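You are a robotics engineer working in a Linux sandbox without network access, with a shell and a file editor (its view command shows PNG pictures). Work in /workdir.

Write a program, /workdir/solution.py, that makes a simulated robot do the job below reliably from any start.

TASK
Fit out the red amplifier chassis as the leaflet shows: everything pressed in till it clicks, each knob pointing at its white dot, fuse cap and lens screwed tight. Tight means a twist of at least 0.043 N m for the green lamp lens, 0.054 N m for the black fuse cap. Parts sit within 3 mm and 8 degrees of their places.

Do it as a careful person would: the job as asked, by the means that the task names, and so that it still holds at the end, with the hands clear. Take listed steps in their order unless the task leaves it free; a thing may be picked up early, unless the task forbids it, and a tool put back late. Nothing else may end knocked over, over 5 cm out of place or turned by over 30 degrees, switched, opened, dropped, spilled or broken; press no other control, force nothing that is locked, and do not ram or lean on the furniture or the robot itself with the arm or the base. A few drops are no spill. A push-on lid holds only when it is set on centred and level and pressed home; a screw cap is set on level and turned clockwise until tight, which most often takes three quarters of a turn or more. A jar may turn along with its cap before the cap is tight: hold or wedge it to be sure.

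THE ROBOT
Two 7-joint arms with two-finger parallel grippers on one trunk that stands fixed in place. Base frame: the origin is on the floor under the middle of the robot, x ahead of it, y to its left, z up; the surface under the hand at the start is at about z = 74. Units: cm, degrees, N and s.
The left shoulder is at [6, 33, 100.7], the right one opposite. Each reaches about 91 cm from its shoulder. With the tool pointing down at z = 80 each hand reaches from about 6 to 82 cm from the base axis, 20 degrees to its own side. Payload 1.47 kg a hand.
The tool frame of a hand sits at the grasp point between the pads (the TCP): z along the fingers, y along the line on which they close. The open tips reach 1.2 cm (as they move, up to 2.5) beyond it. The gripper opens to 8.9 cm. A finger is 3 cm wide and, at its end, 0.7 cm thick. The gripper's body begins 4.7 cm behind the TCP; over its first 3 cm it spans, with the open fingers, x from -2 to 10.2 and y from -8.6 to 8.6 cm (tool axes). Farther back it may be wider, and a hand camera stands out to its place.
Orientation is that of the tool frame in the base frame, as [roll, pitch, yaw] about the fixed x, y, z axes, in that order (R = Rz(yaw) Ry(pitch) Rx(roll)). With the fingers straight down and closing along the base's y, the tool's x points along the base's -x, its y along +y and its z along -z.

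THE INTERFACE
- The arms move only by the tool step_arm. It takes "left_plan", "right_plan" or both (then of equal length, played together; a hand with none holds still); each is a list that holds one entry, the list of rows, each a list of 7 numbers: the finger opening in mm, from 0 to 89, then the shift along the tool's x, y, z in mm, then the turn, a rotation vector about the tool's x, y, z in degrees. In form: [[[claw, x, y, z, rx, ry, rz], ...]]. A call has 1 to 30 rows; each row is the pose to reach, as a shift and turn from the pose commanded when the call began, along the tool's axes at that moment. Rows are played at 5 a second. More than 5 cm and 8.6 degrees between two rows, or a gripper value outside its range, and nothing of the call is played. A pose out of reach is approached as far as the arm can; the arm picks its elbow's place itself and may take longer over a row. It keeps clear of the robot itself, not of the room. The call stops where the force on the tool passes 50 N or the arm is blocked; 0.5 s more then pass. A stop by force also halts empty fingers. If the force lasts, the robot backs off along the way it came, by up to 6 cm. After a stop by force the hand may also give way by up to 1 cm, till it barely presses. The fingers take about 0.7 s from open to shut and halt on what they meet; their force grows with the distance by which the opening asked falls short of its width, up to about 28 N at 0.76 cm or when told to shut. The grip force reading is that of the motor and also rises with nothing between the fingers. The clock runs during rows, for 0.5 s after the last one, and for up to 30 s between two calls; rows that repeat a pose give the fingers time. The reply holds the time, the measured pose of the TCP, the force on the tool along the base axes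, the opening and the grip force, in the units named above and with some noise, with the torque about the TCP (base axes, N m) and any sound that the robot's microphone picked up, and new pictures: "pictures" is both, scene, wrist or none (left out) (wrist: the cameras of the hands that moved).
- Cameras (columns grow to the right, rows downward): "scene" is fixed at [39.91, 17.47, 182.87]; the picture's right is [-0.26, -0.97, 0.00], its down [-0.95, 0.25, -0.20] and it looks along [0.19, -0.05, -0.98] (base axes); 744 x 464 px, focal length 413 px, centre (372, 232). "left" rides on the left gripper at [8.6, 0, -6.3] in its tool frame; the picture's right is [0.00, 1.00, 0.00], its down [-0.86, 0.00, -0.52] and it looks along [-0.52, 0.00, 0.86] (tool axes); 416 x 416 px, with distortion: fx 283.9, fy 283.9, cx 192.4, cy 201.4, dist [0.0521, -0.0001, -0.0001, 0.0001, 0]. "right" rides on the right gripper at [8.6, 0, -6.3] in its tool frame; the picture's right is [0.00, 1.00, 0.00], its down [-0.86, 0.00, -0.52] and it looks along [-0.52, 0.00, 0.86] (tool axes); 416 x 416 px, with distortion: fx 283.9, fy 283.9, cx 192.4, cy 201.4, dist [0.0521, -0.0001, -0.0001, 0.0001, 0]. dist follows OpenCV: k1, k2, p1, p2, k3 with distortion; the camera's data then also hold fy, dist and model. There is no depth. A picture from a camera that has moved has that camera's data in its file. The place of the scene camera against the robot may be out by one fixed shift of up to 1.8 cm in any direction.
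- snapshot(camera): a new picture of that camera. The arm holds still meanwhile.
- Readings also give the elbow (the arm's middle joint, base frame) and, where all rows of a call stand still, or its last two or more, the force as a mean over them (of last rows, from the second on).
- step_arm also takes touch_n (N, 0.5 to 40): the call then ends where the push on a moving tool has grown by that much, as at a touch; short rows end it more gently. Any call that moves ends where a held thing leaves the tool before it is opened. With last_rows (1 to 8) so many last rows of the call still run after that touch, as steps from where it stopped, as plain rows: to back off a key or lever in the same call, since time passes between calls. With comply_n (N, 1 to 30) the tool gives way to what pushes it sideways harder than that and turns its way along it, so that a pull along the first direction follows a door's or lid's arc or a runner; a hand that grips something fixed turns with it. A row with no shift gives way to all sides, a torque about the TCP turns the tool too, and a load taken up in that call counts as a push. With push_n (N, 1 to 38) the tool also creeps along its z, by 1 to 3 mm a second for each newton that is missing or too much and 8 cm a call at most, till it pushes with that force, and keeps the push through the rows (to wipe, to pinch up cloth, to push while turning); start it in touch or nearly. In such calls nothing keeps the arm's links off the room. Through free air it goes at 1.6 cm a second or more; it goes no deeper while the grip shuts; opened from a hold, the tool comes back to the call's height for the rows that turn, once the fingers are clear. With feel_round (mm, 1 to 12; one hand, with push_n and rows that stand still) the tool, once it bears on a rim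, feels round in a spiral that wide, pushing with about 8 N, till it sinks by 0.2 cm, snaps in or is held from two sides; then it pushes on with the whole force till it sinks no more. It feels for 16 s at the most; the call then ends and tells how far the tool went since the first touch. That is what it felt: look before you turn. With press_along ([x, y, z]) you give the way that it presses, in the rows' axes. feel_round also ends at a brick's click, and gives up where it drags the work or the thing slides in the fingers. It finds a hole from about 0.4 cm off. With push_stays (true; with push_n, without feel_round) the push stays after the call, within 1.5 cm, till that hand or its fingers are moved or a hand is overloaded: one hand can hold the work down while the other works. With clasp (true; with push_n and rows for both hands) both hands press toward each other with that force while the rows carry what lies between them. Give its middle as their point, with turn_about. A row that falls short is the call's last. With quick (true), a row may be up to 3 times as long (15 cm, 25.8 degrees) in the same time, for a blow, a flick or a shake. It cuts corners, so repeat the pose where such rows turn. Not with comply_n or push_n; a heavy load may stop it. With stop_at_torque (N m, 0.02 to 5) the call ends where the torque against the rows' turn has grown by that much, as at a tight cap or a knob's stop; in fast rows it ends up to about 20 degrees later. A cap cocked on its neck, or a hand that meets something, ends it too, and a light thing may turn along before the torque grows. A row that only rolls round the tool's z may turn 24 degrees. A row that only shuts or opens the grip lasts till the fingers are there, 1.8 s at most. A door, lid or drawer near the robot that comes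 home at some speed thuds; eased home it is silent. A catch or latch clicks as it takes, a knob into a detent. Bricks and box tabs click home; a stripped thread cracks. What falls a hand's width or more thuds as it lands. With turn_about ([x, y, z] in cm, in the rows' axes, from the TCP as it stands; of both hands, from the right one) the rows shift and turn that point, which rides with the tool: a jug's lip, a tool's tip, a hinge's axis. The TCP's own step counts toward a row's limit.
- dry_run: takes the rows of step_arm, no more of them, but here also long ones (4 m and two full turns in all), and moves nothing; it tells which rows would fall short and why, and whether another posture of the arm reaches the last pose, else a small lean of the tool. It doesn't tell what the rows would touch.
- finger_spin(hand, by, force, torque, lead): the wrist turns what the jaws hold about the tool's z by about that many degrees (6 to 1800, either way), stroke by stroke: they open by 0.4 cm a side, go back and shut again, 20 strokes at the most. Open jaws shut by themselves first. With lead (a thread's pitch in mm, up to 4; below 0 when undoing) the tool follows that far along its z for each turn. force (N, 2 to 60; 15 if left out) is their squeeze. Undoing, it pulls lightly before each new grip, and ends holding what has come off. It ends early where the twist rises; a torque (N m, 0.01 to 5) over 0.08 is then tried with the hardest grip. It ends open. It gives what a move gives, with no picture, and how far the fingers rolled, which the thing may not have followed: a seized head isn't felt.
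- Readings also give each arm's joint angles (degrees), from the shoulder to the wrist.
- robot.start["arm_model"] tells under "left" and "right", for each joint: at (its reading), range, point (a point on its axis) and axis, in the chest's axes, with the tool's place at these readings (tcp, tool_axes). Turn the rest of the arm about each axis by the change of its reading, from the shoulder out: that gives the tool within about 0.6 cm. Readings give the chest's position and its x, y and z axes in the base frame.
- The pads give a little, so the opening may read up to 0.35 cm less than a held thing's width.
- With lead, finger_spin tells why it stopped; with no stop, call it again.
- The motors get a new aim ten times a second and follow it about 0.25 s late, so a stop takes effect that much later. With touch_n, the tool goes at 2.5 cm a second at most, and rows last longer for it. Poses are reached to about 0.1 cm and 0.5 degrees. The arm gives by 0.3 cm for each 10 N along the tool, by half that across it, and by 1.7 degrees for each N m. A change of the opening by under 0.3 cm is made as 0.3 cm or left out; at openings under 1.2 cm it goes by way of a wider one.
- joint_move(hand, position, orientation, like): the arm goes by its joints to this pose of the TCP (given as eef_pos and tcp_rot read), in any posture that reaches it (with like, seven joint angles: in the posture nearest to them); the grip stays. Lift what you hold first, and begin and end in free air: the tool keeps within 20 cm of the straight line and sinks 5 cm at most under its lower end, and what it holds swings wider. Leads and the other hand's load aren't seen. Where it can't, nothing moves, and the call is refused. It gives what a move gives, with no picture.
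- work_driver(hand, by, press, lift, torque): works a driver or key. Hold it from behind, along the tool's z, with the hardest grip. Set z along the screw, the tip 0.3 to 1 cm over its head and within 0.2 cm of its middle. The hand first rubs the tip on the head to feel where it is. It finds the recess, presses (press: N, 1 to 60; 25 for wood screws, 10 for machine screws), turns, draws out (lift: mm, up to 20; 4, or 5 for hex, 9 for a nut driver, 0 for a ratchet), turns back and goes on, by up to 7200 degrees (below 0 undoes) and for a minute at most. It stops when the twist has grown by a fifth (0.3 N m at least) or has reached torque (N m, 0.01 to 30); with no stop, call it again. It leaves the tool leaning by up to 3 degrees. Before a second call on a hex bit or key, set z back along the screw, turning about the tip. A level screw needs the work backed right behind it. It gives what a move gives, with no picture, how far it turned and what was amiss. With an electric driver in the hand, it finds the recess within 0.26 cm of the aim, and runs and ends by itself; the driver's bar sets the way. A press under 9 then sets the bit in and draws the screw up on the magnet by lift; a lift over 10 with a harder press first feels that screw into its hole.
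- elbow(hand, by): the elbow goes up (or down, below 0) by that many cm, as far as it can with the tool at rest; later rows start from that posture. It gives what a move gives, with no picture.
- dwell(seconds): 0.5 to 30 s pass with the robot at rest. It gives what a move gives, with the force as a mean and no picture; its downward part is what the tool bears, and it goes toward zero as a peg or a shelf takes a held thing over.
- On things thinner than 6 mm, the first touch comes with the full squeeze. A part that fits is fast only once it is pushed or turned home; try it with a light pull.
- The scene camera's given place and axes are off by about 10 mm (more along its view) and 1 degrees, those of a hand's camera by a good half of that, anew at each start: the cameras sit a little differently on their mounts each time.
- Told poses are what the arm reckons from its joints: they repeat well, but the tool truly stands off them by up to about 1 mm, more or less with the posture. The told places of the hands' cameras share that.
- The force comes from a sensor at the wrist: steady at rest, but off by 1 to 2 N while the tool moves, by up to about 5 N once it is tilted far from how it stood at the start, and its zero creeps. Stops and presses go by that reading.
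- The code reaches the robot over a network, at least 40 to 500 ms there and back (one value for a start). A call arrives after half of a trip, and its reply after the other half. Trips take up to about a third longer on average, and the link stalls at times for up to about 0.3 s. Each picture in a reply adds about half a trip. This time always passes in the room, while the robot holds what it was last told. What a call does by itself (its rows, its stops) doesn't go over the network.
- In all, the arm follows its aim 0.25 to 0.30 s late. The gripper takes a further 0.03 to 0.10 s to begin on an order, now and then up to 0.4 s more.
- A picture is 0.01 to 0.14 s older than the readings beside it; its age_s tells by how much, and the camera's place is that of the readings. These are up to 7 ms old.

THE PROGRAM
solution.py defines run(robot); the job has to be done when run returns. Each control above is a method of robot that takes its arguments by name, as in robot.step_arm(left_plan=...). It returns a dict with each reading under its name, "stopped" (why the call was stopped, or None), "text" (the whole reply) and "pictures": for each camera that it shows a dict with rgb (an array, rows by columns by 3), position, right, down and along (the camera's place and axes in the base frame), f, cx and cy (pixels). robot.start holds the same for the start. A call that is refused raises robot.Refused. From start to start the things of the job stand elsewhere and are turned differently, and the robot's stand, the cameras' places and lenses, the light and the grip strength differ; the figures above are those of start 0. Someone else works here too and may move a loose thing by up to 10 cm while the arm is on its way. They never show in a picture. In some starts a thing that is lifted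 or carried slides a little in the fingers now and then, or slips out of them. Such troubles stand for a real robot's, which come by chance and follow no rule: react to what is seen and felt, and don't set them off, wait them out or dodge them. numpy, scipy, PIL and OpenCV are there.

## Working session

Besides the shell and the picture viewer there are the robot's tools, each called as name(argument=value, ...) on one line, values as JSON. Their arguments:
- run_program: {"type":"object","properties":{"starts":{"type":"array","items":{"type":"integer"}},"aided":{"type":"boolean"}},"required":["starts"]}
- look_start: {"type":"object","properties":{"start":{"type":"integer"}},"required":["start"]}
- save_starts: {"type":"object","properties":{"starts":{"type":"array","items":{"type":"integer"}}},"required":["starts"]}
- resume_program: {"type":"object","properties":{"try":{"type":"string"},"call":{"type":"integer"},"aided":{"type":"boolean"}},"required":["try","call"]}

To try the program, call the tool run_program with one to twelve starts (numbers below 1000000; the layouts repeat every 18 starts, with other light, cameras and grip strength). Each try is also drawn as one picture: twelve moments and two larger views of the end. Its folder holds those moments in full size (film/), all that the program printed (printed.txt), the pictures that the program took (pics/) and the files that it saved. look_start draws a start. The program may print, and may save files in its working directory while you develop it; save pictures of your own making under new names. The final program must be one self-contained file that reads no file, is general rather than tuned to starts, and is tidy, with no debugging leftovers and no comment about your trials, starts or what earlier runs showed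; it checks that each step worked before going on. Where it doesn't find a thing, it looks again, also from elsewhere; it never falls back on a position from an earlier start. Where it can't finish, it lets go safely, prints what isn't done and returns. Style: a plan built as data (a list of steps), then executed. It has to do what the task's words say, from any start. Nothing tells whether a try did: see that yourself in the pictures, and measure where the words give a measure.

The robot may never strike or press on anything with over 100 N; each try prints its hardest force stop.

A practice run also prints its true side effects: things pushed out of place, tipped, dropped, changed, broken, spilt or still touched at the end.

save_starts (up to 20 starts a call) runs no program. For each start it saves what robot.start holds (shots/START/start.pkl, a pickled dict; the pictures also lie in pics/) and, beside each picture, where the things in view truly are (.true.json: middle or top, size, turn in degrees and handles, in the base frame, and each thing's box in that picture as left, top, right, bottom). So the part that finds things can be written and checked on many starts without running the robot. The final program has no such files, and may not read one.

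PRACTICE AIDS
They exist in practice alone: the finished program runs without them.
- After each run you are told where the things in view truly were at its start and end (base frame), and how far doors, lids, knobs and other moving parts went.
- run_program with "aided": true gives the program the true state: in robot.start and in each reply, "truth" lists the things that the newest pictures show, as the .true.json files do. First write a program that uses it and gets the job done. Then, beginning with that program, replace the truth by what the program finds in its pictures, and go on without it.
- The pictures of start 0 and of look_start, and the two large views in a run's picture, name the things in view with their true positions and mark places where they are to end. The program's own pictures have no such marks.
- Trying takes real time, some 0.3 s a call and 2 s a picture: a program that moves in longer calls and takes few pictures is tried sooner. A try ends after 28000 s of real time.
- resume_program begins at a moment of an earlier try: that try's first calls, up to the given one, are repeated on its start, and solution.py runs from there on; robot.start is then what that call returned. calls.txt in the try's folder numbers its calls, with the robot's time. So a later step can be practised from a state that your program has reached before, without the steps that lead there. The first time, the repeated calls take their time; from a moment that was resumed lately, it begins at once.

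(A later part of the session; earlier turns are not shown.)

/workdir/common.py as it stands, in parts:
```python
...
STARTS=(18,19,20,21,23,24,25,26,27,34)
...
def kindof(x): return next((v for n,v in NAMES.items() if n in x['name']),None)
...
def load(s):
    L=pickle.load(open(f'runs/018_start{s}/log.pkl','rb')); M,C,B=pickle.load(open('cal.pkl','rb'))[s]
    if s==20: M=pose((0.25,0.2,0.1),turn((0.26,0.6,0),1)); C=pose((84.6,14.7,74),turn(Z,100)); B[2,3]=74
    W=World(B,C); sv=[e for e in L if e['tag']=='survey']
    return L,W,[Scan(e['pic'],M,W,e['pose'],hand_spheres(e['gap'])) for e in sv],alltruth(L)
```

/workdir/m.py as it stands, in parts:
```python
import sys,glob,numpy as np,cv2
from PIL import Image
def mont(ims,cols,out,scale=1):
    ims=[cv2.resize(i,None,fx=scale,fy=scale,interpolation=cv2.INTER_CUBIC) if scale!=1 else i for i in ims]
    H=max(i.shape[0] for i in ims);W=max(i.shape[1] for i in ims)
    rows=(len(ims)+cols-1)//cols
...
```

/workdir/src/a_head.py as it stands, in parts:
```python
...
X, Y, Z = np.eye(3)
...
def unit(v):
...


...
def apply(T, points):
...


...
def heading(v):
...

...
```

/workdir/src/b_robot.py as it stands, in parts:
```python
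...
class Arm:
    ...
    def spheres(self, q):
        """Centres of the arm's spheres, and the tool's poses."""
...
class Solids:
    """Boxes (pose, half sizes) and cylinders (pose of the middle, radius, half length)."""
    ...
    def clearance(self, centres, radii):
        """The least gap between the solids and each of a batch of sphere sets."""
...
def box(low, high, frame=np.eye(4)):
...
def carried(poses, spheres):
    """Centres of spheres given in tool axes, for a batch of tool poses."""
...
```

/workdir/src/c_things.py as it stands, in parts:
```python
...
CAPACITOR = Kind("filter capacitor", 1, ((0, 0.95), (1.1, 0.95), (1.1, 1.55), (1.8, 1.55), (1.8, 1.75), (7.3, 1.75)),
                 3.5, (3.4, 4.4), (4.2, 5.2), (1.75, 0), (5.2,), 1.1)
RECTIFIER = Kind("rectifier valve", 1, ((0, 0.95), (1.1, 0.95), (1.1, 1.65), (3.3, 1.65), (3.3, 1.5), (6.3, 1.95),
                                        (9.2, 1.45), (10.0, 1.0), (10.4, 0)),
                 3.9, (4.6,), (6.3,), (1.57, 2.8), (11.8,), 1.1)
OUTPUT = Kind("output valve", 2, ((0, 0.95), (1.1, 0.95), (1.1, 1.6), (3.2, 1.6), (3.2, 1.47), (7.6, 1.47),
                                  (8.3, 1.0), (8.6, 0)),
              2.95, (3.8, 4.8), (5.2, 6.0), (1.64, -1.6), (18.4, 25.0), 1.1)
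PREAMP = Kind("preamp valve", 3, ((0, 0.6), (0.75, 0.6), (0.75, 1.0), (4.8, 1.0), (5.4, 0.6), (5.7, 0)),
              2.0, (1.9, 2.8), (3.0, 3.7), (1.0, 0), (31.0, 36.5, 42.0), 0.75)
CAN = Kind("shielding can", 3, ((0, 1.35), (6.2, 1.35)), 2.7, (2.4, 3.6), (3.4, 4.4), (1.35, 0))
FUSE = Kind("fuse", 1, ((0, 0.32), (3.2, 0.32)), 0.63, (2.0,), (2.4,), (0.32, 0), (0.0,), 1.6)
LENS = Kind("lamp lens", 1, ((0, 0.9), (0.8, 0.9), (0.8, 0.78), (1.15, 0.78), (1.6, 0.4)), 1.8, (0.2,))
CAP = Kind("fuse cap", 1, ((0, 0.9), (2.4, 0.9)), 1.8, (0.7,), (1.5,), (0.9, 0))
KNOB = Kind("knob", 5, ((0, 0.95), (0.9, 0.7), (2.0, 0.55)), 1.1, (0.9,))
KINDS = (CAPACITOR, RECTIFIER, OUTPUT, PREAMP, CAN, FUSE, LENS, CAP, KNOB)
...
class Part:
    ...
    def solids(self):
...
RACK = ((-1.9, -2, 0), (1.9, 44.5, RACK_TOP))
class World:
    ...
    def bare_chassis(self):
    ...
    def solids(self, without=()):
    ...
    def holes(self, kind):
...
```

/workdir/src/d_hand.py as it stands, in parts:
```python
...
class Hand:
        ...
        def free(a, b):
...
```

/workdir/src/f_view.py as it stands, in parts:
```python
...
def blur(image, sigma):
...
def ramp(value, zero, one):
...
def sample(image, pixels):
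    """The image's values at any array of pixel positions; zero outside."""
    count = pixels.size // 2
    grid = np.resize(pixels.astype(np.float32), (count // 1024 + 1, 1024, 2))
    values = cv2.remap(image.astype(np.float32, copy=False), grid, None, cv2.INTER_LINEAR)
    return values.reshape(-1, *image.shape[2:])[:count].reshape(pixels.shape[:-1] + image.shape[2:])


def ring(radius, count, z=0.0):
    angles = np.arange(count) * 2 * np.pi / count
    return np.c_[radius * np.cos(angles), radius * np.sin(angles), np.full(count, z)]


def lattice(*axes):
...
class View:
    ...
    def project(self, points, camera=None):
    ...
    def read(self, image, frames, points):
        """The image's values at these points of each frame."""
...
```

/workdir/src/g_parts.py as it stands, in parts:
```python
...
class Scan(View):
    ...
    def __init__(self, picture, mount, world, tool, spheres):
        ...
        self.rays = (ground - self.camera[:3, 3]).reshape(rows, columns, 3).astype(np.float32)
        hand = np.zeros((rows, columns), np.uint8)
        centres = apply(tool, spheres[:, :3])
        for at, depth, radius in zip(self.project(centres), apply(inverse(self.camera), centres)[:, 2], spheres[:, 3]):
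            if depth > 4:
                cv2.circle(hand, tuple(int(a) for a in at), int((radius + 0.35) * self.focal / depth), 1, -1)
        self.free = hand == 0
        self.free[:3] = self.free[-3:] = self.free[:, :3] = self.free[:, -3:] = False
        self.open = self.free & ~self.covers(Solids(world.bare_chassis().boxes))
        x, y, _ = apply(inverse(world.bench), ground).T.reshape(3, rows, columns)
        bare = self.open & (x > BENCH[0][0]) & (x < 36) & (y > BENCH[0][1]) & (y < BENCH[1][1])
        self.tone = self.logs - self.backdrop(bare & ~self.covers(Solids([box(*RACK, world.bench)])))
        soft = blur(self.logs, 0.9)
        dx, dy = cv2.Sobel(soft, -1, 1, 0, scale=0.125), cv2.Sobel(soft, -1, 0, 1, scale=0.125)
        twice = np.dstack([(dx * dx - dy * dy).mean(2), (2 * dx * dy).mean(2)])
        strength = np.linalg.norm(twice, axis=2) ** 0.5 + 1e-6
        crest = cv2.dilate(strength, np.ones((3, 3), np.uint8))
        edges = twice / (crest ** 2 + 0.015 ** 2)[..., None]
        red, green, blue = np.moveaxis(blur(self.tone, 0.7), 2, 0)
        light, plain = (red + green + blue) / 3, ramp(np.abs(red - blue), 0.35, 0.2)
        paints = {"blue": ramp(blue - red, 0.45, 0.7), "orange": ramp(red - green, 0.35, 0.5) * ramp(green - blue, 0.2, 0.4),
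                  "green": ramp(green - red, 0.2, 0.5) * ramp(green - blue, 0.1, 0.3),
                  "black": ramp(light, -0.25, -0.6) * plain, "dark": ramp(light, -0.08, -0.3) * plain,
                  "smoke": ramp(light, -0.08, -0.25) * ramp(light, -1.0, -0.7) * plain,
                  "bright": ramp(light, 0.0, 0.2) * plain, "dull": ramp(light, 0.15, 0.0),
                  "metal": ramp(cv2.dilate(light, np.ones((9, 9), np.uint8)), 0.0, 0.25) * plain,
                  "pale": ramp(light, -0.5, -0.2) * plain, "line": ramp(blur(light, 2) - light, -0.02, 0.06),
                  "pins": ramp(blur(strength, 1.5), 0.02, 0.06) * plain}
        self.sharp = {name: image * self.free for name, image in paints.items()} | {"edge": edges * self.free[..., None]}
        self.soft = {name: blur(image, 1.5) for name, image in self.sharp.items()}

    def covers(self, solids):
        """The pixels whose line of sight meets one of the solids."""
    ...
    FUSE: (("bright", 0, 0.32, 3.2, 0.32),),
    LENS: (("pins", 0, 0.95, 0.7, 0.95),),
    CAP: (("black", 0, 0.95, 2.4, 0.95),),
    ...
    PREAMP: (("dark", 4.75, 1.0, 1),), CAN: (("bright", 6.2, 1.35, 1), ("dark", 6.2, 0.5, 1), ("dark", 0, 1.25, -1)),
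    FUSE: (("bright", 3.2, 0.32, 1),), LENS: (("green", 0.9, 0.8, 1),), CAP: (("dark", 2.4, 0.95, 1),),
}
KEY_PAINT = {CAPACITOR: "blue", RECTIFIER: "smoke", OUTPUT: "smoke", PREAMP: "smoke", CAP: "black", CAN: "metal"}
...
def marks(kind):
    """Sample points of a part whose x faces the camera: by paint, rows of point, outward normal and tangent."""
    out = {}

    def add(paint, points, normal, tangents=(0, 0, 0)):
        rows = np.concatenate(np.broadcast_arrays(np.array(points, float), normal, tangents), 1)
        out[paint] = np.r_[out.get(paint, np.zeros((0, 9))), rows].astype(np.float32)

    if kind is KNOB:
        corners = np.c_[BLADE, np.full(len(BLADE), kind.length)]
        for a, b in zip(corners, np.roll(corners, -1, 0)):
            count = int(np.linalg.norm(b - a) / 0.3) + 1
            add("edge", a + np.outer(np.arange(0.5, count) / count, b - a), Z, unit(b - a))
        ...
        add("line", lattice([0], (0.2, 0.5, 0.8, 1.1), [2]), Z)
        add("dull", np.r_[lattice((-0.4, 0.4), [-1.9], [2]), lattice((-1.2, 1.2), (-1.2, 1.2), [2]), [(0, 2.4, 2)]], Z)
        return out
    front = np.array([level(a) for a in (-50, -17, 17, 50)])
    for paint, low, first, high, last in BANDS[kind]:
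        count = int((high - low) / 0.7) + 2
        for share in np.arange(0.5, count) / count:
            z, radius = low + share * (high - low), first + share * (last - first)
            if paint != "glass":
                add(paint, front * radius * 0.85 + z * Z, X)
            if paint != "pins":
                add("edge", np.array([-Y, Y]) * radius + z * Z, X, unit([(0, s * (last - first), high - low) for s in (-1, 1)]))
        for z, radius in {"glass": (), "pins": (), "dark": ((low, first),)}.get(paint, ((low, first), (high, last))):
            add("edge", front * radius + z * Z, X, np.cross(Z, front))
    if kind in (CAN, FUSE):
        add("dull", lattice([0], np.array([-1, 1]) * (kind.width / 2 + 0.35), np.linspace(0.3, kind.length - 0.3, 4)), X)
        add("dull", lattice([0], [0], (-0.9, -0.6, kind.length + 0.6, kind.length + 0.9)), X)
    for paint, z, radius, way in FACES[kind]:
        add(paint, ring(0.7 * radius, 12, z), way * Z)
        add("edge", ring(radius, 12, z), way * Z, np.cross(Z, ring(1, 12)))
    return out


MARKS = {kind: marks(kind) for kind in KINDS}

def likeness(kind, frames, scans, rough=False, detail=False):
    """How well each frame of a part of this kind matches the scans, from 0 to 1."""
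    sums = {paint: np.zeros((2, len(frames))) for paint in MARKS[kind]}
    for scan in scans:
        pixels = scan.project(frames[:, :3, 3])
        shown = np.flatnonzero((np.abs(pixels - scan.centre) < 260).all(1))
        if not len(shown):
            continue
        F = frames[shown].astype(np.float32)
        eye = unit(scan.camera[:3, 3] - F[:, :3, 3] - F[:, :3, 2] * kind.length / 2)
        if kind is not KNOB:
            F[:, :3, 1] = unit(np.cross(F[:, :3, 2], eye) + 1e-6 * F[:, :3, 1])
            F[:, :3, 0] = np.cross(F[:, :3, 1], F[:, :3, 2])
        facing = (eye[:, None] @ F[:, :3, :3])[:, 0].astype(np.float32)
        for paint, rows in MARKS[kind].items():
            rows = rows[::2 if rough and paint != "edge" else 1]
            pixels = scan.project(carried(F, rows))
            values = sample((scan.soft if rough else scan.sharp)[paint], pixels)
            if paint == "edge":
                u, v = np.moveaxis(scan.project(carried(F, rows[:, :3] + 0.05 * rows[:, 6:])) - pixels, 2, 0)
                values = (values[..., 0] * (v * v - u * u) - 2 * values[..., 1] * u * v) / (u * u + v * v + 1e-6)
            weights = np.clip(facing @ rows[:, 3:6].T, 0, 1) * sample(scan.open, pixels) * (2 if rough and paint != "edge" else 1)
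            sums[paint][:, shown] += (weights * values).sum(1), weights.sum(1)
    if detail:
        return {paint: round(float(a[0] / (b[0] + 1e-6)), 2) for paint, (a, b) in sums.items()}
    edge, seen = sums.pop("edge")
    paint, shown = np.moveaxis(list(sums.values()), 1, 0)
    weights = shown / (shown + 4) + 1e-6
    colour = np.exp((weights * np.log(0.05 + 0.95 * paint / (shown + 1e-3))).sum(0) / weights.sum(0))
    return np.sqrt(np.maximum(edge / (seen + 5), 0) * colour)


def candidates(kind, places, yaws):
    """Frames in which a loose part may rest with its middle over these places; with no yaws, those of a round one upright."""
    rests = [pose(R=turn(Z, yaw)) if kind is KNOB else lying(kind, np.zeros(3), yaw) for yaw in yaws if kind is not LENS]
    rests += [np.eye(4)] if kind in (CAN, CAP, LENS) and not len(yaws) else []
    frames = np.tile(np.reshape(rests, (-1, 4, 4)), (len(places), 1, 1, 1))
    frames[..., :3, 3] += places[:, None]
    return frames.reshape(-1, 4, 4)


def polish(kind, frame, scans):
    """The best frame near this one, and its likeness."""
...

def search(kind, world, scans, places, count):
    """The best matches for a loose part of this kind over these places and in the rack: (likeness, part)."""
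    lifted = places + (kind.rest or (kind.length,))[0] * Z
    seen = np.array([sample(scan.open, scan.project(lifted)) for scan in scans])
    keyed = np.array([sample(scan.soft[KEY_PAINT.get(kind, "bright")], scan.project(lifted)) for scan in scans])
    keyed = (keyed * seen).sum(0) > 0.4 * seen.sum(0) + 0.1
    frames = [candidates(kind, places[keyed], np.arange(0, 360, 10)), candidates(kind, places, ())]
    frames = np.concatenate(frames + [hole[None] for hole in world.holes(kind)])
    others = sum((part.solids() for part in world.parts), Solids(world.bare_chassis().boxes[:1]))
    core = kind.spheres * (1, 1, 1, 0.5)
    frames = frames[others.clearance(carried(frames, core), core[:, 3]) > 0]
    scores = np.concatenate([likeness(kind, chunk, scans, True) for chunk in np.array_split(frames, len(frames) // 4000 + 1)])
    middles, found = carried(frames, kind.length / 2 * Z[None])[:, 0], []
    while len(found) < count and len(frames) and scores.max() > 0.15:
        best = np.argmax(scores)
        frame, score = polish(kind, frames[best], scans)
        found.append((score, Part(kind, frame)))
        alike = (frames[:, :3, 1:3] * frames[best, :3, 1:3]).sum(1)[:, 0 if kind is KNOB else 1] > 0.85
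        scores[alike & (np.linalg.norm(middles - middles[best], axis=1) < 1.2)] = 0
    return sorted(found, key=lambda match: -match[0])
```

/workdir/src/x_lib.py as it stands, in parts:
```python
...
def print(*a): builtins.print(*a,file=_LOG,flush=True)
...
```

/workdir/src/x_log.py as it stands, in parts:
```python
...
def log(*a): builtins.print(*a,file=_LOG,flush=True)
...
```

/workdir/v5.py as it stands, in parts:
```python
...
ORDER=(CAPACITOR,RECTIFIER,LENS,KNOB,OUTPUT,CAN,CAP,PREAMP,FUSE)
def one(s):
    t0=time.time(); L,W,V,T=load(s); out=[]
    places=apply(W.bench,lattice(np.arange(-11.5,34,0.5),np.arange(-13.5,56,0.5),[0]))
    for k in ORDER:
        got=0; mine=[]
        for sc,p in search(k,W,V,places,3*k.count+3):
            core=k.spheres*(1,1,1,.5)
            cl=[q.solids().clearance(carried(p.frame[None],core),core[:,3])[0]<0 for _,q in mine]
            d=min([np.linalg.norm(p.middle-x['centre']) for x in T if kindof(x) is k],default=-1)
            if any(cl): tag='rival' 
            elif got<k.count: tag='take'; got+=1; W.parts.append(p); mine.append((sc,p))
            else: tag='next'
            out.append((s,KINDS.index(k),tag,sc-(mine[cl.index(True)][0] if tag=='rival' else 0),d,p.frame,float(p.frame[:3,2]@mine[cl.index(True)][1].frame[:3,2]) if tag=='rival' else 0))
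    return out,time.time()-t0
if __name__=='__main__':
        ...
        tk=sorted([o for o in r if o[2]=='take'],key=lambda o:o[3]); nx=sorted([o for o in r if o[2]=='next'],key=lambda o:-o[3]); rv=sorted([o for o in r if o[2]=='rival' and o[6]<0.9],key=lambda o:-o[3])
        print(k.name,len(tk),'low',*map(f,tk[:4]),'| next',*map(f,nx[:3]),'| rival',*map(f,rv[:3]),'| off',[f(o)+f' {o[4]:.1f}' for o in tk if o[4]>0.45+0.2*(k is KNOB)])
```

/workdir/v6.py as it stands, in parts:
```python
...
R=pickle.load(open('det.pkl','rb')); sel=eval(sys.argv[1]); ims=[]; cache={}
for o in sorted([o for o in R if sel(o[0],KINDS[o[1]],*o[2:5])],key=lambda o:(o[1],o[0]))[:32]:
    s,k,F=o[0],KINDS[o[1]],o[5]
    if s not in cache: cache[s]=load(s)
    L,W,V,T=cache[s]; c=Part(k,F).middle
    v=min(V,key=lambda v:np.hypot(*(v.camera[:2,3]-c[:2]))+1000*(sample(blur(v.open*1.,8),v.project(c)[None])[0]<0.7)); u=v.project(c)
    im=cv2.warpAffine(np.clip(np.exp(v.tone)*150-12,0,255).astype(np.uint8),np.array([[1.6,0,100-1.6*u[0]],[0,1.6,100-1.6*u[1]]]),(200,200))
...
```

View /workdir/pics/m.png

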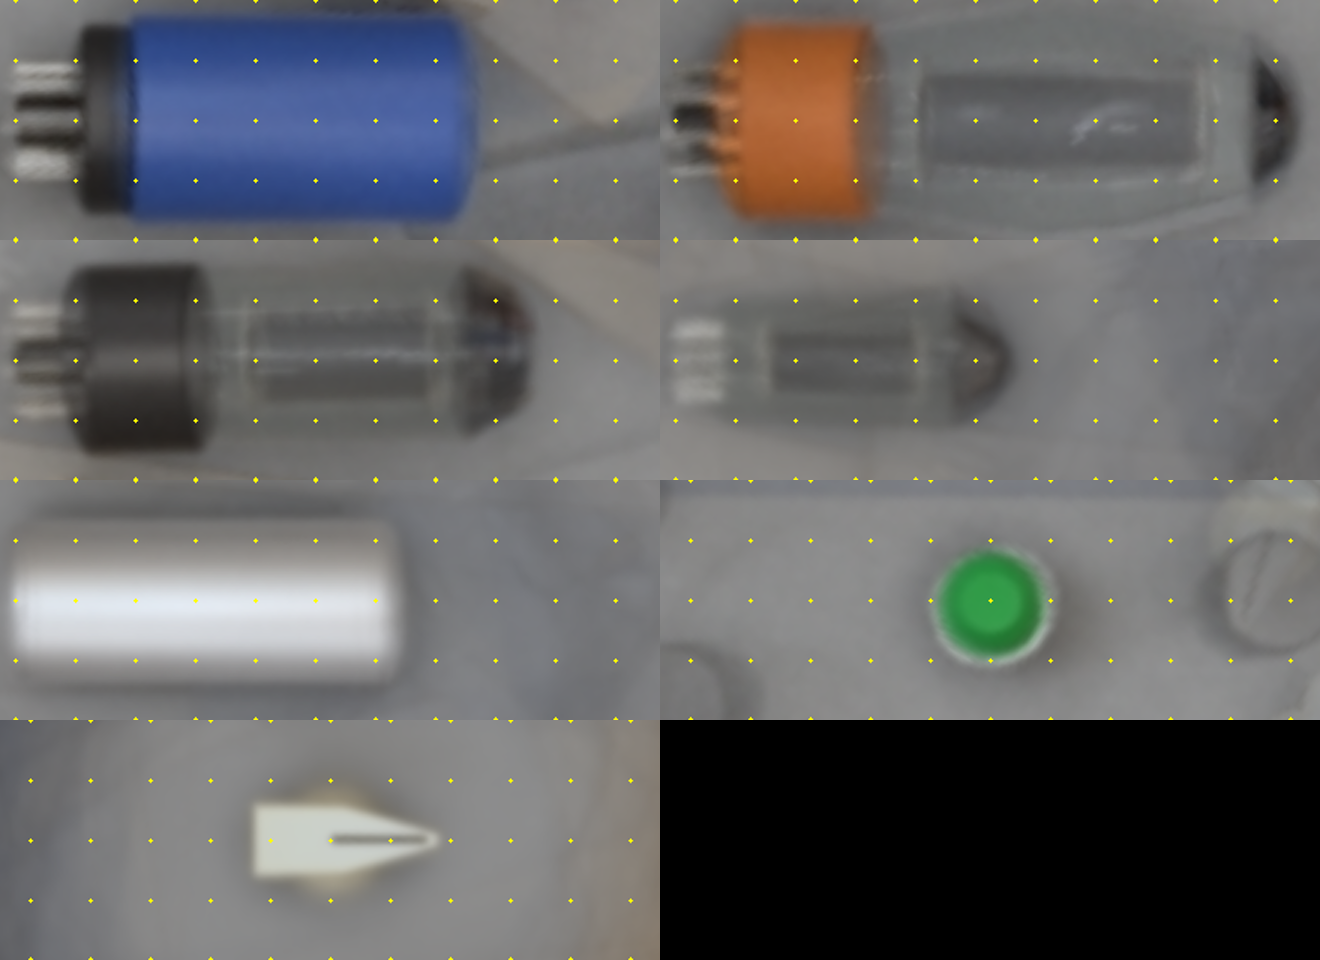

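```bash
cd /workdir && free -g | head -2 && python3 - <<'E'
s=open('src/f_view.py').read()
s=s.replace('''    values = cv2.remap(image.astype(np.float32, copy=False), grid, None, cv2.INTER_LINEAR)
''','''    values = cv2.remap(image, grid, None, cv2.INTER_LINEAR) / np.float32(255 if image.dtype == np.uint8 else 1)
''')
s=s.replace('''def ring(''','''def packed(image):
    """An image of values from 0 to 1, in bytes."""
    return (image * np.float32(255)).astype(np.uint8)


def ring(''')
open('src/f_view.py','w').write(s)
s=open('src/g_parts.py').read()
s=s.replace('''{name: image * self.free for name, image in paints.items()} | {"edge": edges * self.free[..., None]}''','''{name: packed(image) for name, image in paints.items()} | {"edge": edges}
        self.free, self.open = packed(self.free), packed(self.open)''')
open('src/g_parts.py','w').write(s)
s=open('v6.py').read()
s=s.replace("key=lambda o:(o[1],o[0]))","key=lambda o:(o[0],o[1]))").replace("cache[s]=load(s)","cache={s:load(s)}").replace("blur(v.open*1.,8)","blur(v.open,8)")
open('v6.py','w').write(s)
E
python3 v6.py "lambda s,k,t,sc,d: (t=='take' and d>0.48+.2*(k is KNOB)) or (t=='next' and k in(PREAMP,CAP,LENS) and sc>0.525) or (t=='take' and k is RECTIFIER and sc<0.37)"
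```

```text
               total        used        free      shared  buff/cache   available
Mem:               3           0           3           0           0           3
```

View /workdir/pics/m.png

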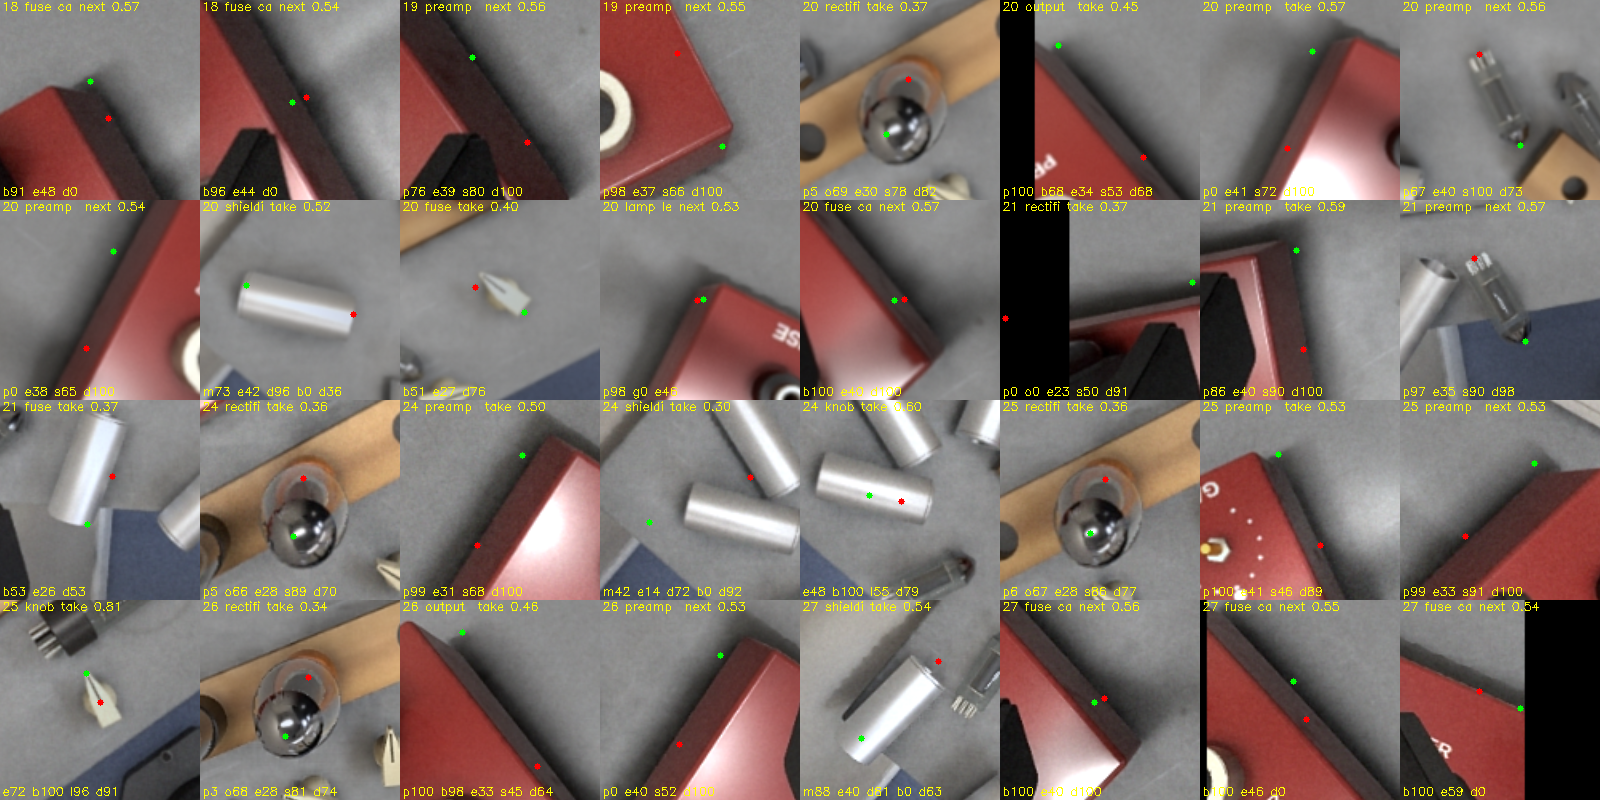

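```bash
cd /workdir && python3 - <<'E'
s=open('src/g_parts.py').read()
s=s.replace("self.open = self.free & ~self.covers(Solids(world.bare_chassis().boxes))","self.open = self.free & ~self.covers(Solids([(T, half + 0.25) for T, half in world.bare_chassis().boxes]))")
s=s.replace('''"dull": ramp(light, 0.15, 0.0),''','''"dull": 1 - ramp(light, 0.0, 0.15) * plain,
                  "clear": np.maximum(ramp(light, -0.45, -0.2), 1 - plain),''')
s=s.replace('''    LENS: (("pins", 0, 0.95, 0.7, 0.95),),''','''    LENS: (("glass", 0, 0.95, 0.7, 0.95),),''')
s=s.replace('''LENS: (("green", 0.9, 0.8, 1),)''','''LENS: (("green", 0.9, 0.8, 1), ("glass", 0.7, 1.0, 1))''')
s=s.replace('''                add(paint, front * radius * 0.85 + z * Z, X)''','''                add(paint, front * radius * 0.85 + z * Z, X - Z * (paint == "pins"))''')
s=s.replace('''        add(paint, ring(0.7 * radius, 12, z), way * Z)
''','''        if paint != "glass":
            add(paint, ring(0.7 * radius, 12, z), way * Z)
''')
s=s.replace('''    if kind in (CAN, FUSE):
        add("dull", lattice([0], np.array([-1, 1]) * (kind.width / 2 + 0.35), np.linspace(0.3, kind.length - 0.3, 4)), X)
        add("dull", lattice([0], [0], (-0.9, -0.6, kind.length + 0.6, kind.length + 0.9)), X)
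''','''    around = "dull" if kind in (CAN, FUSE) else "clear"
    add(around, lattice([0], np.array([-1, 1]) * (kind.width / 2 + 0.4), np.linspace(0.3, kind.length - 0.3, 4)), X)
    add(around, lattice([0], [0], (-1.1, -0.7, kind.length + 0.7, kind.length + 1.1)), X)
''')
a=s.index('def likeness'); b=s.index('def candidates')
s=s[:a]+'''def likeness(kind, frames, scans, rough=False, detail=False):
    """How well each frame of a part of this kind matches the scans, from 0 to 1."""
    sums, best_shown = np.zeros((2, len(MARKS[kind]), len(frames))), np.zeros(len(frames))
    for scan in scans:
        shown = sample(scan.open, scan.project(carried(frames, kind.spheres))).mean(1)
        best_shown = np.maximum(best_shown, shown)
        some = np.flatnonzero(shown > 0.4)
        if not len(some):
            continue
        F = frames[some].astype(np.float32)
        eye = unit(scan.camera[:3, 3] - F[:, :3, 3] - F[:, :3, 2] * kind.length / 2)
        if kind is not KNOB:
            F[:, :3, 1] = unit(np.cross(F[:, :3, 2], eye) + 1e-6 * F[:, :3, 1])
            F[:, :3, 0] = np.cross(F[:, :3, 1], F[:, :3, 2])
        facing = (eye[:, None] @ F[:, :3, :3])[:, 0].astype(np.float32)
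        for n, (paint, rows) in enumerate(MARKS[kind].items()):
            pixels = scan.project(carried(F, rows))
            values = sample((scan.soft if rough else scan.sharp)[paint], pixels)
            if paint == "edge":
                u, v = np.moveaxis(scan.project(carried(F, rows[:, :3] + 0.05 * rows[:, 6:])) - pixels, 2, 0)
                values = (values[..., 0] * (v * v - u * u) - 2 * values[..., 1] * u * v) / (u * u + v * v + 1e-6)
            weights = np.clip(facing @ rows[:, 3:6].T, 0, 1) * sample(scan.open, pixels) * shown[some, None] ** 3
            sums[:, n, some] += (weights * values).sum(1), weights.sum(1)
    if detail:
        return dict(zip(MARKS[kind], (sums[0] / (sums[1] + 1e-6))[:, 0].round(2).tolist()))
    edge, seen = sums[:, 0]
    paint, shown = sums[:, 1:]
    weights = shown / (shown + 3) + 1e-6
    colour = np.exp((weights * np.log(0.05 + 0.95 * paint / (shown + 1e-3))).sum(0) / weights.sum(0))
    return np.sqrt(np.maximum(edge / (seen + 3), 0) * colour * best_shown)


'''+s[b:]
s=s.replace('''    out = {}

    def add(paint, points, normal, tangents=(0, 0, 0)):''','''    out = {"edge": np.zeros((0, 9))}

    def add(paint, points, normal, tangents=(0, 0, 0)):''')
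a=s.index('def search')
s=s[:a]+'''def has_room(kind, frames, solids, overlap=0.35):
    """Whether a part in each of these frames keeps out of the solids."""
    return solids.clearance(carried(frames, kind.spheres), kind.spheres[:, 3]) > -overlap


def search(kind, world, scans, places, count):
    """The best matches for a loose part of this kind over these places and in the rack: (likeness, part)."""
    lifted = places + (kind.rest or (kind.length,))[0] * Z
    seen = np.array([sample(scan.open, scan.project(lifted)) for scan in scans])
    keyed = np.array([sample(scan.soft[KEY_PAINT.get(kind, "bright")], scan.project(lifted)) for scan in scans])
    keyed = (keyed * seen).sum(0) > 0.4 * seen.sum(0) + 0.1
    frames = np.r_[candidates(kind, places[keyed], np.arange(0, 360, 10)), candidates(kind, places, ())]
    fixed = Solids([box(*RACK, world.bench)] + world.bare_chassis().boxes[:1])
    frames = np.concatenate([frames[has_room(kind, frames, fixed, 0.5)]] + [hole[None] for hole in world.holes(kind)])
    scores = np.concatenate([likeness(kind, chunk, scans, True) for chunk in np.array_split(frames, len(frames) // 4000 + 1)])
    middles, found = carried(frames, kind.length / 2 * Z[None])[:, 0], []
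    while len(found) < count and len(frames) and scores.max() > 0.15:
        best = np.argmax(scores)
        frame, score = polish(kind, frames[best], scans)
        found.append((score, Part(kind, frame)))
        alike = (frames[:, :3, 1:3] * frames[best, :3, 1:3]).sum(1)[:, 0 if kind is KNOB else 1] > 0.85
        scores[alike & (np.linalg.norm(middles - middles[best], axis=1) < 1.2)] = 0
    return sorted(found, key=lambda match: -match[0])
'''
open('src/g_parts.py','w').write(s)
s=open('v5.py').read()
a=s.index('    for k in ORDER:\n        got'); b=s.index('    return out,time')
s=s[:a]+'''    TY={CAPACITOR:(.6,.45),RECTIFIER:(.55,.4),OUTPUT:(.55,.42),PREAMP:(.6,.45),CAN:(.6,.6),FUSE:(.7,.55),LENS:(.7,.65),CAP:(.75,.7),KNOB:(.8,.8)}
    allc=[(sc/TY[k][int(p.stands)],sc,p) for k in ORDER for sc,p in search(k,W,V,places,3*k.count+4)]; mine=[]
    for rel,sc,p in sorted(allc,key=lambda a:-a[0]):
        k=p.kind; cl=[(s2,q) for s2,q in mine if not has_room(k,p.frame[None],q.solids(),min(.6,k.width/2))[0]]
        d=min([np.linalg.norm(p.middle-x['centre']) for x in T if kindof(x) is k],default=-1)
        if cl:
            if cl[0][1].kind is k: out.append((s,KINDS.index(k),'rival',sc-cl[0][0],d,p.frame,float(p.frame[:3,2]@cl[0][1].frame[:3,2])))
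            else: out.append((s,KINDS.index(k),'other',sc,d,p.frame,0))
            continue
        tag='take' if sum(q.kind is k for _,q in mine)<k.count else 'next'
        if tag=='take': mine.append((sc,p))
        out.append((s,KINDS.index(k),tag,sc,d,p.frame,0))
'''+s[b:]
s=s.replace("'| rival',","'| other',*map(f,sorted([o for o in r if o[2]=='other'],key=lambda o:-o[3])[:2]),'| med',*[np.median([o[3] for o in tk if (o[5][2,2]>.8)==st] or [0]).round(2) for st in (0,1)],'| rival',")
open('v5.py','w').write(s)
E
OMP_NUM_THREADS=1 OPENBLAS_NUM_THREADS=1 python3 v5.py
```

```text
[10, 9, 10, 9, 10, 8, 10, 9, 9, 10]
filter capacitor 10 low 0.56@20 0.57@23s 0.58@18s 0.58@21s | next | other | med 0.73 0.58 | rival -0.21@20 -0.26@20 -0.29@25 | off []
rectifier valve 10 low 0.45@25s 0.45@26s 0.46@24s 0.47@21s | next 0.26@26 0.24@21 0.23@21 | other 0.30@21 0.29@18 | med 0.57 0.46 | rival -0.22@34 -0.34@18 -0.36@18 | off []
lamp lens 10 low 0.61@27s 0.63@26s 0.63@20s 0.63@21s | next 0.38@34s 0.31@25s 0.23@23s | other 0.22@34s 0.22@25s | med 0.0 0.64 | rival | off []
knob 50 low 0.63@20s 0.66@20s 0.67@20s 0.68@20s | next | other 0.60@24s 0.59@26s | med 0.0 0.8 | rival | off ['0.78@27s 12.3', '0.82@25s 9.8']
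output valve 20 low 0.40@24s 0.42@27s 0.43@24s 0.43@34s | next 0.32@21 0.29@26 0.26@19 | other 0.38@18 0.37@27 | med 0.6 0.44 | rival -0.22@20 -0.23@18 -0.23@25 | off []
shielding can 30 low 0.49@24 0.51@27 0.53@24 0.54@18 | next 0.35@23 | other 0.36@18 0.35@18 | med 0.61 0.65 | rival -0.01@34 -0.01@18 -0.01@18 | off ['0.49@24 0.5', '0.51@27 0.8', '0.58@18 0.5']
fuse cap 10 low 0.62@20s 0.64@25s 0.67@27s 0.67@34s | next 0.56@21 0.50@21 0.48@27 | other 0.51@20 0.51@19 | med 0.0 0.68 | rival -0.15@20 -0.16@20 -0.17@20 | off []
preamp valve 30 low 0.45@34 0.50@24s 0.52@25 0.56@21 | next 0.56@20 0.53@26 0.52@27 | other 0.43@21 0.42@21 | med 0.6 0.5 | rival -0.03@20 -0.07@26 -0.08@21 | off ['0.45@34 53.1', '0.60@20 44.5']
fuse 5 low 0.53@34s 0.56@26s 0.59@24s 0.60@18s | next 0.42@24 0.41@24 0.41@24 | other 0.49@34 0.47@34 | med 0.0 0.59 | rival | off []
```

```bash
cd /workdir && python3 v6.py "lambda s,k,t,sc,d: (t=='take' and d>0.48+.2*(k is KNOB) and k is not KNOB) or (t=='next' and k in(PREAMP,CAP) and sc>0.45) or (k is FUSE and d<1) or (t=='rival' and k is PREAMP and -0.09<sc<-0.02)"; python3 - <<'E'
from common import *
R=pickle.load(open('det.pkl','rb'))
print([(o[0],o[2],round(o[3],2)) for o in R if KINDS[o[1]] is FUSE and o[4]<1])
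E
```

```text
[(18, 'take', np.float64(0.6)), (23, 'take', np.float64(0.6)), (24, 'take', np.float64(0.59)), (26, 'take', np.float64(0.56)), (34, 'take', np.float64(0.53))]
```

View /workdir/pics/m.png

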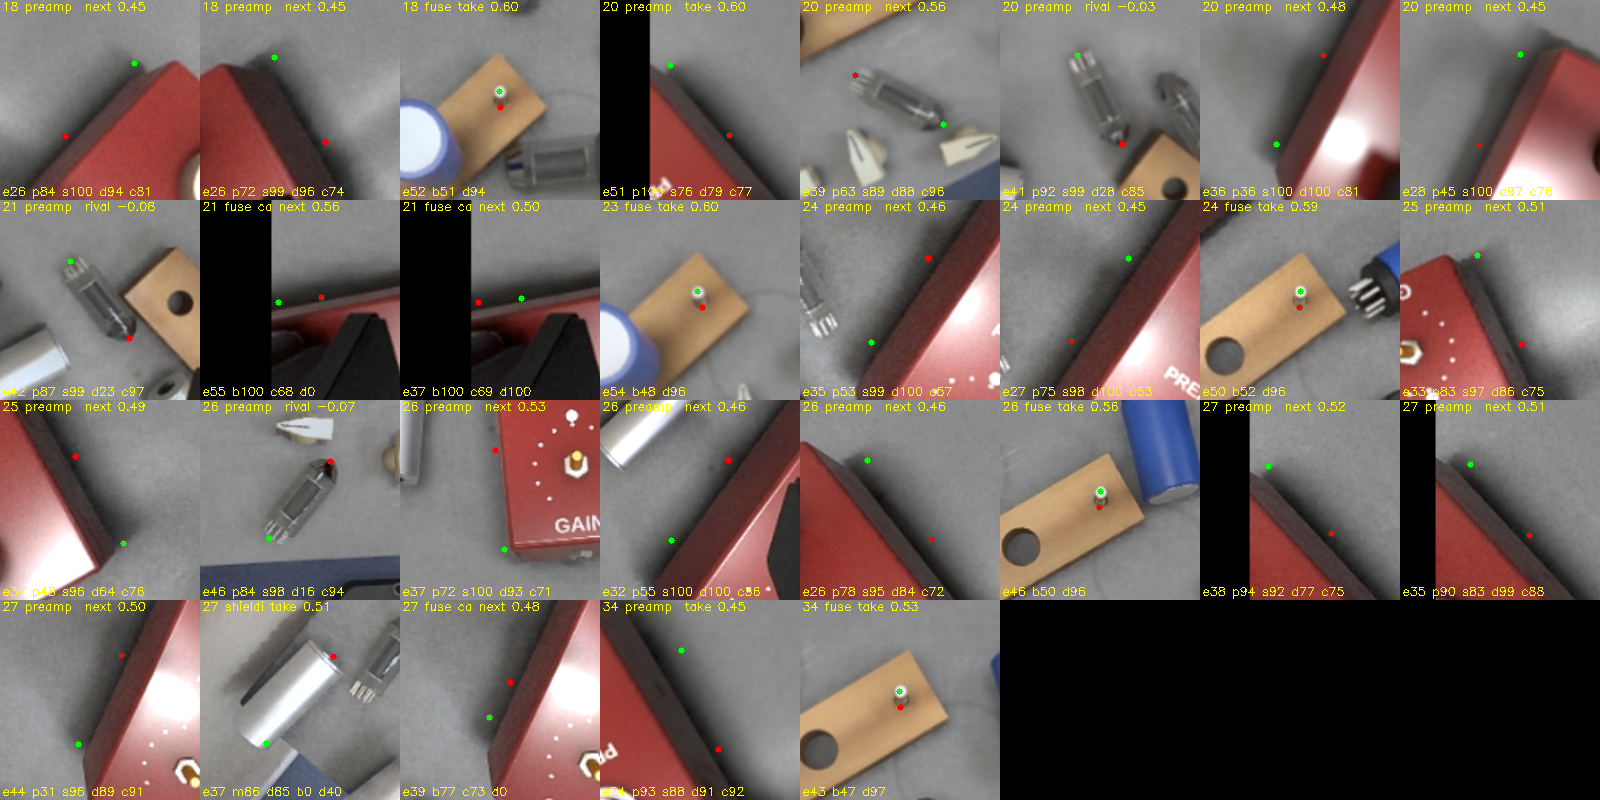

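```bash
cd /workdir && python3 - <<'E'
s=open('src/g_parts.py').read()
s=s.replace("soft = blur(self.logs, 0.9)\n","soft = blur(self.logs, 0.9) - blur(self.logs, 3.5)\n")
s=s.replace('''        edges = twice / (crest ** 2 + 0.015 ** 2)[..., None]
''','''        edges = twice / (crest ** 2 + 0.012 ** 2)[..., None]
        slopes = np.dstack([dx.mean(2), dy.mean(2)]) / (crest + 0.008)[..., None]
''')
s=s.replace('''| {"edge": edges}''','''| {"edge": edges, "slope": slopes}''')
s=s.replace("ramp(blur(strength, 1.5), 0.02, 0.06)","ramp(blur(strength, 1.5), 0.012, 0.04)")
s=s.replace(''', X - Z * (paint == "pins"))''',''', X)''')
s=s.replace('''        for z, radius in {"glass"''','''            if paint in ("smoke", "black"):
                add("slope", np.array([-Y, Y]) * radius + z * Z, X, [-Y, Y])
        for z, radius in {"glass"''')
s=s.replace('''            if paint == "edge":
                u, v = np.moveaxis(scan.project(carried(F, rows[:, :3] + 0.05 * rows[:, 6:])) - pixels, 2, 0)
                values = (values[..., 0] * (v * v - u * u) - 2 * values[..., 1] * u * v) / (u * u + v * v + 1e-6)
''','''            if values.ndim == 3:
                u, v = np.moveaxis(unit(scan.project(carried(F, rows[:, :3] + 0.05 * rows[:, 6:])) - pixels + 1e-6), 2, 0)
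                a, b = (v * v - u * u, -2 * u * v) if paint == "edge" else (2 * u, 2 * v)
                values = a * values[..., 0] + b * values[..., 1]
''')
s=s.replace('''* shown[some, None] ** 3
''','''* shown[some, None] ** 3
            weights *= rows[:, 2] >= np.where(F[:, 2:3, 2] > 0.8, kind.pins, -9)
''')
s=s.replace("0.95 * paint / (shown + 1e-3))","0.95 * np.clip(paint / (shown + 1e-3), 0, 1))")
s=s.replace('''    frames = np.concatenate([frames[has_room(kind, frames, fixed, 0.5)]] + [hole[None] for hole in world.holes(kind)])
''','''    frames = frames[has_room(kind, frames, fixed, 0.5)]
''')
s=s.replace('''    return sorted(found, key''','''    for hole in world.holes(kind):
        frame, score = polish(kind, hole, scans)
        found.append((score, Part(kind, frame)))
    return sorted(found, key''')
s=s.replace('''        found.append((score, Part(kind, frame)))
        alike''','''        found.append((score * has_room(kind, frame[None], fixed)[0], Part(kind, frame)))
        alike''')
open('src/g_parts.py','w').write(s)
E
OMP_NUM_THREADS=1 OPENBLAS_NUM_THREADS=1 python3 v5.py; python3 - <<'E'
from common import *
R=pickle.load(open('det.pkl','rb')); ims=[]
for s in STARTS:
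    L,W,V,T=load(s)
    for o in R:
        if o[0]==s and KINDS[o[1]] is CAN and o[2]=='take' and o[5][2,2]<.5:
            for z,way in ((0,-1),(6.2,1)):
                c=apply(o[5],(0,0,z)); f=lambda v:way*unit(v.camera[:3,3]-c)@o[5][:3,2]-5*(sample(blur(v.open,6),v.project(c)[None])[0]<0.9); v=max(V,key=f)
                if f(v)<0.4: continue
                u=v.project(c); im=cv2.warpAffine(np.clip(np.exp(v.tone)*150-12,0,255).astype(np.uint8),np.array([[2.6,0,60-2.6*u[0]],[0,2.6,60-2.6*u[1]]]),(120,120),flags=cv2.INTER_CUBIC)
                cv2.putText(im,f"{s} {'top' if z else 'foot'} {f(v):.2f}",(2,10),0,0.4,(255,255,0),1); ims.append(im)
mont(ims,12,'pics/m.png')
E
```

```text
[12, 11, 11, 10, 10, 7, 10, 8, 8, 10]
filter capacitor 10 low 0.51@27s 0.52@21s 0.53@18s 0.54@20 | next 0.16@34s 0.15@24s 0.15@19s | other | med 0.69 0.53 | rival -0.21@20 -0.31@20 -0.33@24 | off []
rectifier valve 10 low 0.39@26s 0.42@20s 0.42@25s 0.42@24s | next 0.09@23s 0.09@34s 0.08@18s | other 0.32@18 0.32@25 | med 0.52 0.42 | rival -0.23@34 -0.27@18 -0.27@23 | off []
lamp lens 10 low 0.63@23s 0.63@27s 0.64@20s 0.64@26s | next 0.20@23s 0.20@24s 0.20@26s | other 0.25@20s 0.25@23s | med 0.0 0.65 | rival | off []
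knob 50 low 0.59@20s 0.62@20s 0.63@20s 0.64@20s | next | other 0.57@24s 0.53@26s | med 0.0 0.77 | rival | off ['0.74@27s 12.3', '0.79@25s 9.8']
output valve 20 low 0.37@27s 0.38@34s 0.39@24s 0.41@27s | next 0.12@21s 0.12@25s 0.11@23s | other 0.34@18 0.33@27 | med 0.57 0.42 | rival -0.23@20 -0.24@23 -0.24@20 | off []
shielding can 30 low 0.49@24 0.52@18 0.53@34 0.55@26 | next 0.31@23 | other 0.33@18 0.33@23 | med 0.59 0.61 | rival -0.00@25 -0.01@24 -0.01@18 | off []
fuse cap 10 low 0.65@25s 0.65@27s 0.67@20s 0.67@34s | next 0.35@34s | other 0.45@19 0.42@19 | med 0.0 0.68 | rival -0.24@20 -0.26@27 -0.26@20 | off []
preamp valve 30 low 0.12@34s 0.36@24s 0.47@18 0.50@20 | next 0.42@26 0.41@27 0.40@26 | other 0.40@25 0.39@25 | med 0.57 0.24 | rival -0.05@20 -0.06@26 -0.09@21 | off ['0.12@34s 4.0']
fuse 10 low 0.43@20s 0.58@27s 0.60@34s 0.63@26s | next 0.35@19 | other 0.45@27 0.45@27 | med 0.0 0.64 | rival | off []
```

View /workdir/pics/m.png

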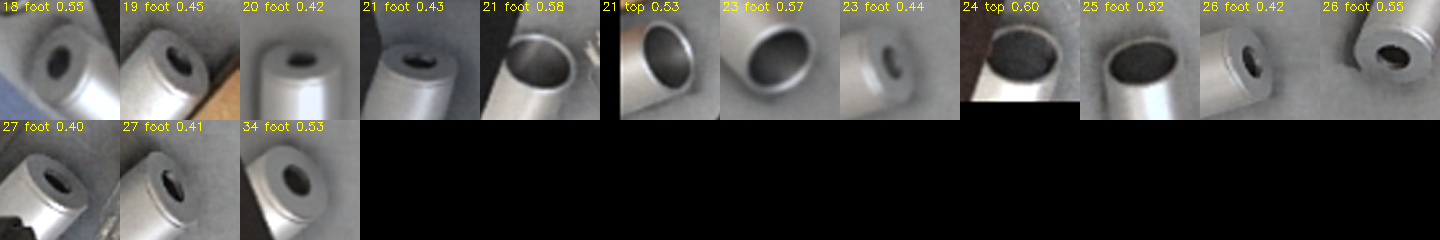

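```bash
cd /workdir && python3 - <<'E'
from common import *
R=pickle.load(open('det.pkl','rb')); L,W,V,T=load(34); ims=[]
for o in R:
    if o[0]==34 and KINDS[o[1]] is PREAMP: print(o[2],round(o[3],2),round(o[4],1),Part(PREAMP,o[5]).middle-W.bench[:3,3],round(heading(o[5][:3,2])))
for x in T:
    if kindof(x) is PREAMP: print(np.array(x['centre'])-W.bench[:3,3],x['yaw'],x['tilt'])
c=apply(W.bench,(-3,42,1))
for v in sorted(V,key=lambda v:np.hypot(*(v.camera[:2,3]-c[:2])))[:4]:
    u=v.project(c); ims.append(cv2.warpAffine(np.clip(np.exp(v.tone)*150-12,0,255).astype(np.uint8)//(2-v.open//255)[...,None],np.array([[1.6,0,150-1.6*u[0]],[0,1.6,150-1.6*u[1]]]),(300,300)))
mont(ims,4,'pics/m.png')
E
```

```text
take 0.6 0.1 [-9.38 33.82  1.  ] 145
take 0.55 0.1 [-3.58 42.96  1.  ] 79
rival -0.09 0.1 [-3.6  42.82  1.  ] -100
rival -0.15 0.1 [-9.3  33.76  1.  ] -37
other 0.38 25.4 [ 3.5  11.92  1.  ] -98
other 0.37 25.5 [ 4.08 12.1   1.  ] 81
other 0.36 26.0 [ 4.92 12.12  1.  ] -101
other 0.33 25.5 [ 4.98 12.78  1.  ] 81
other 0.3 39.9 [ 8.4 -1.9  1. ] 68
rival -0.26 2.4 [-3.4  40.48  1.  ] 90
rival -0.26 2.3 [-3.42 39.88  1.  ] -90
other 0.29 41.3 [ 8.32 -3.46  1.  ] -117
take 0.12 4.0 [-0.04 36.36  3.7 ] 0
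next 0.1 8.4 [-0.48 30.5   3.7 ] 0
next 0.08 4.8 [ 0.3 42.3  3.7] 0
other 0.0 28.4 [2.86 8.2  1.  ] 77
[-3.6  42.9   0.91] 79.0 90
[-3.4  38.3   2.71] -59.0 0
[-9.4  33.8   0.91] 144.0 90
```

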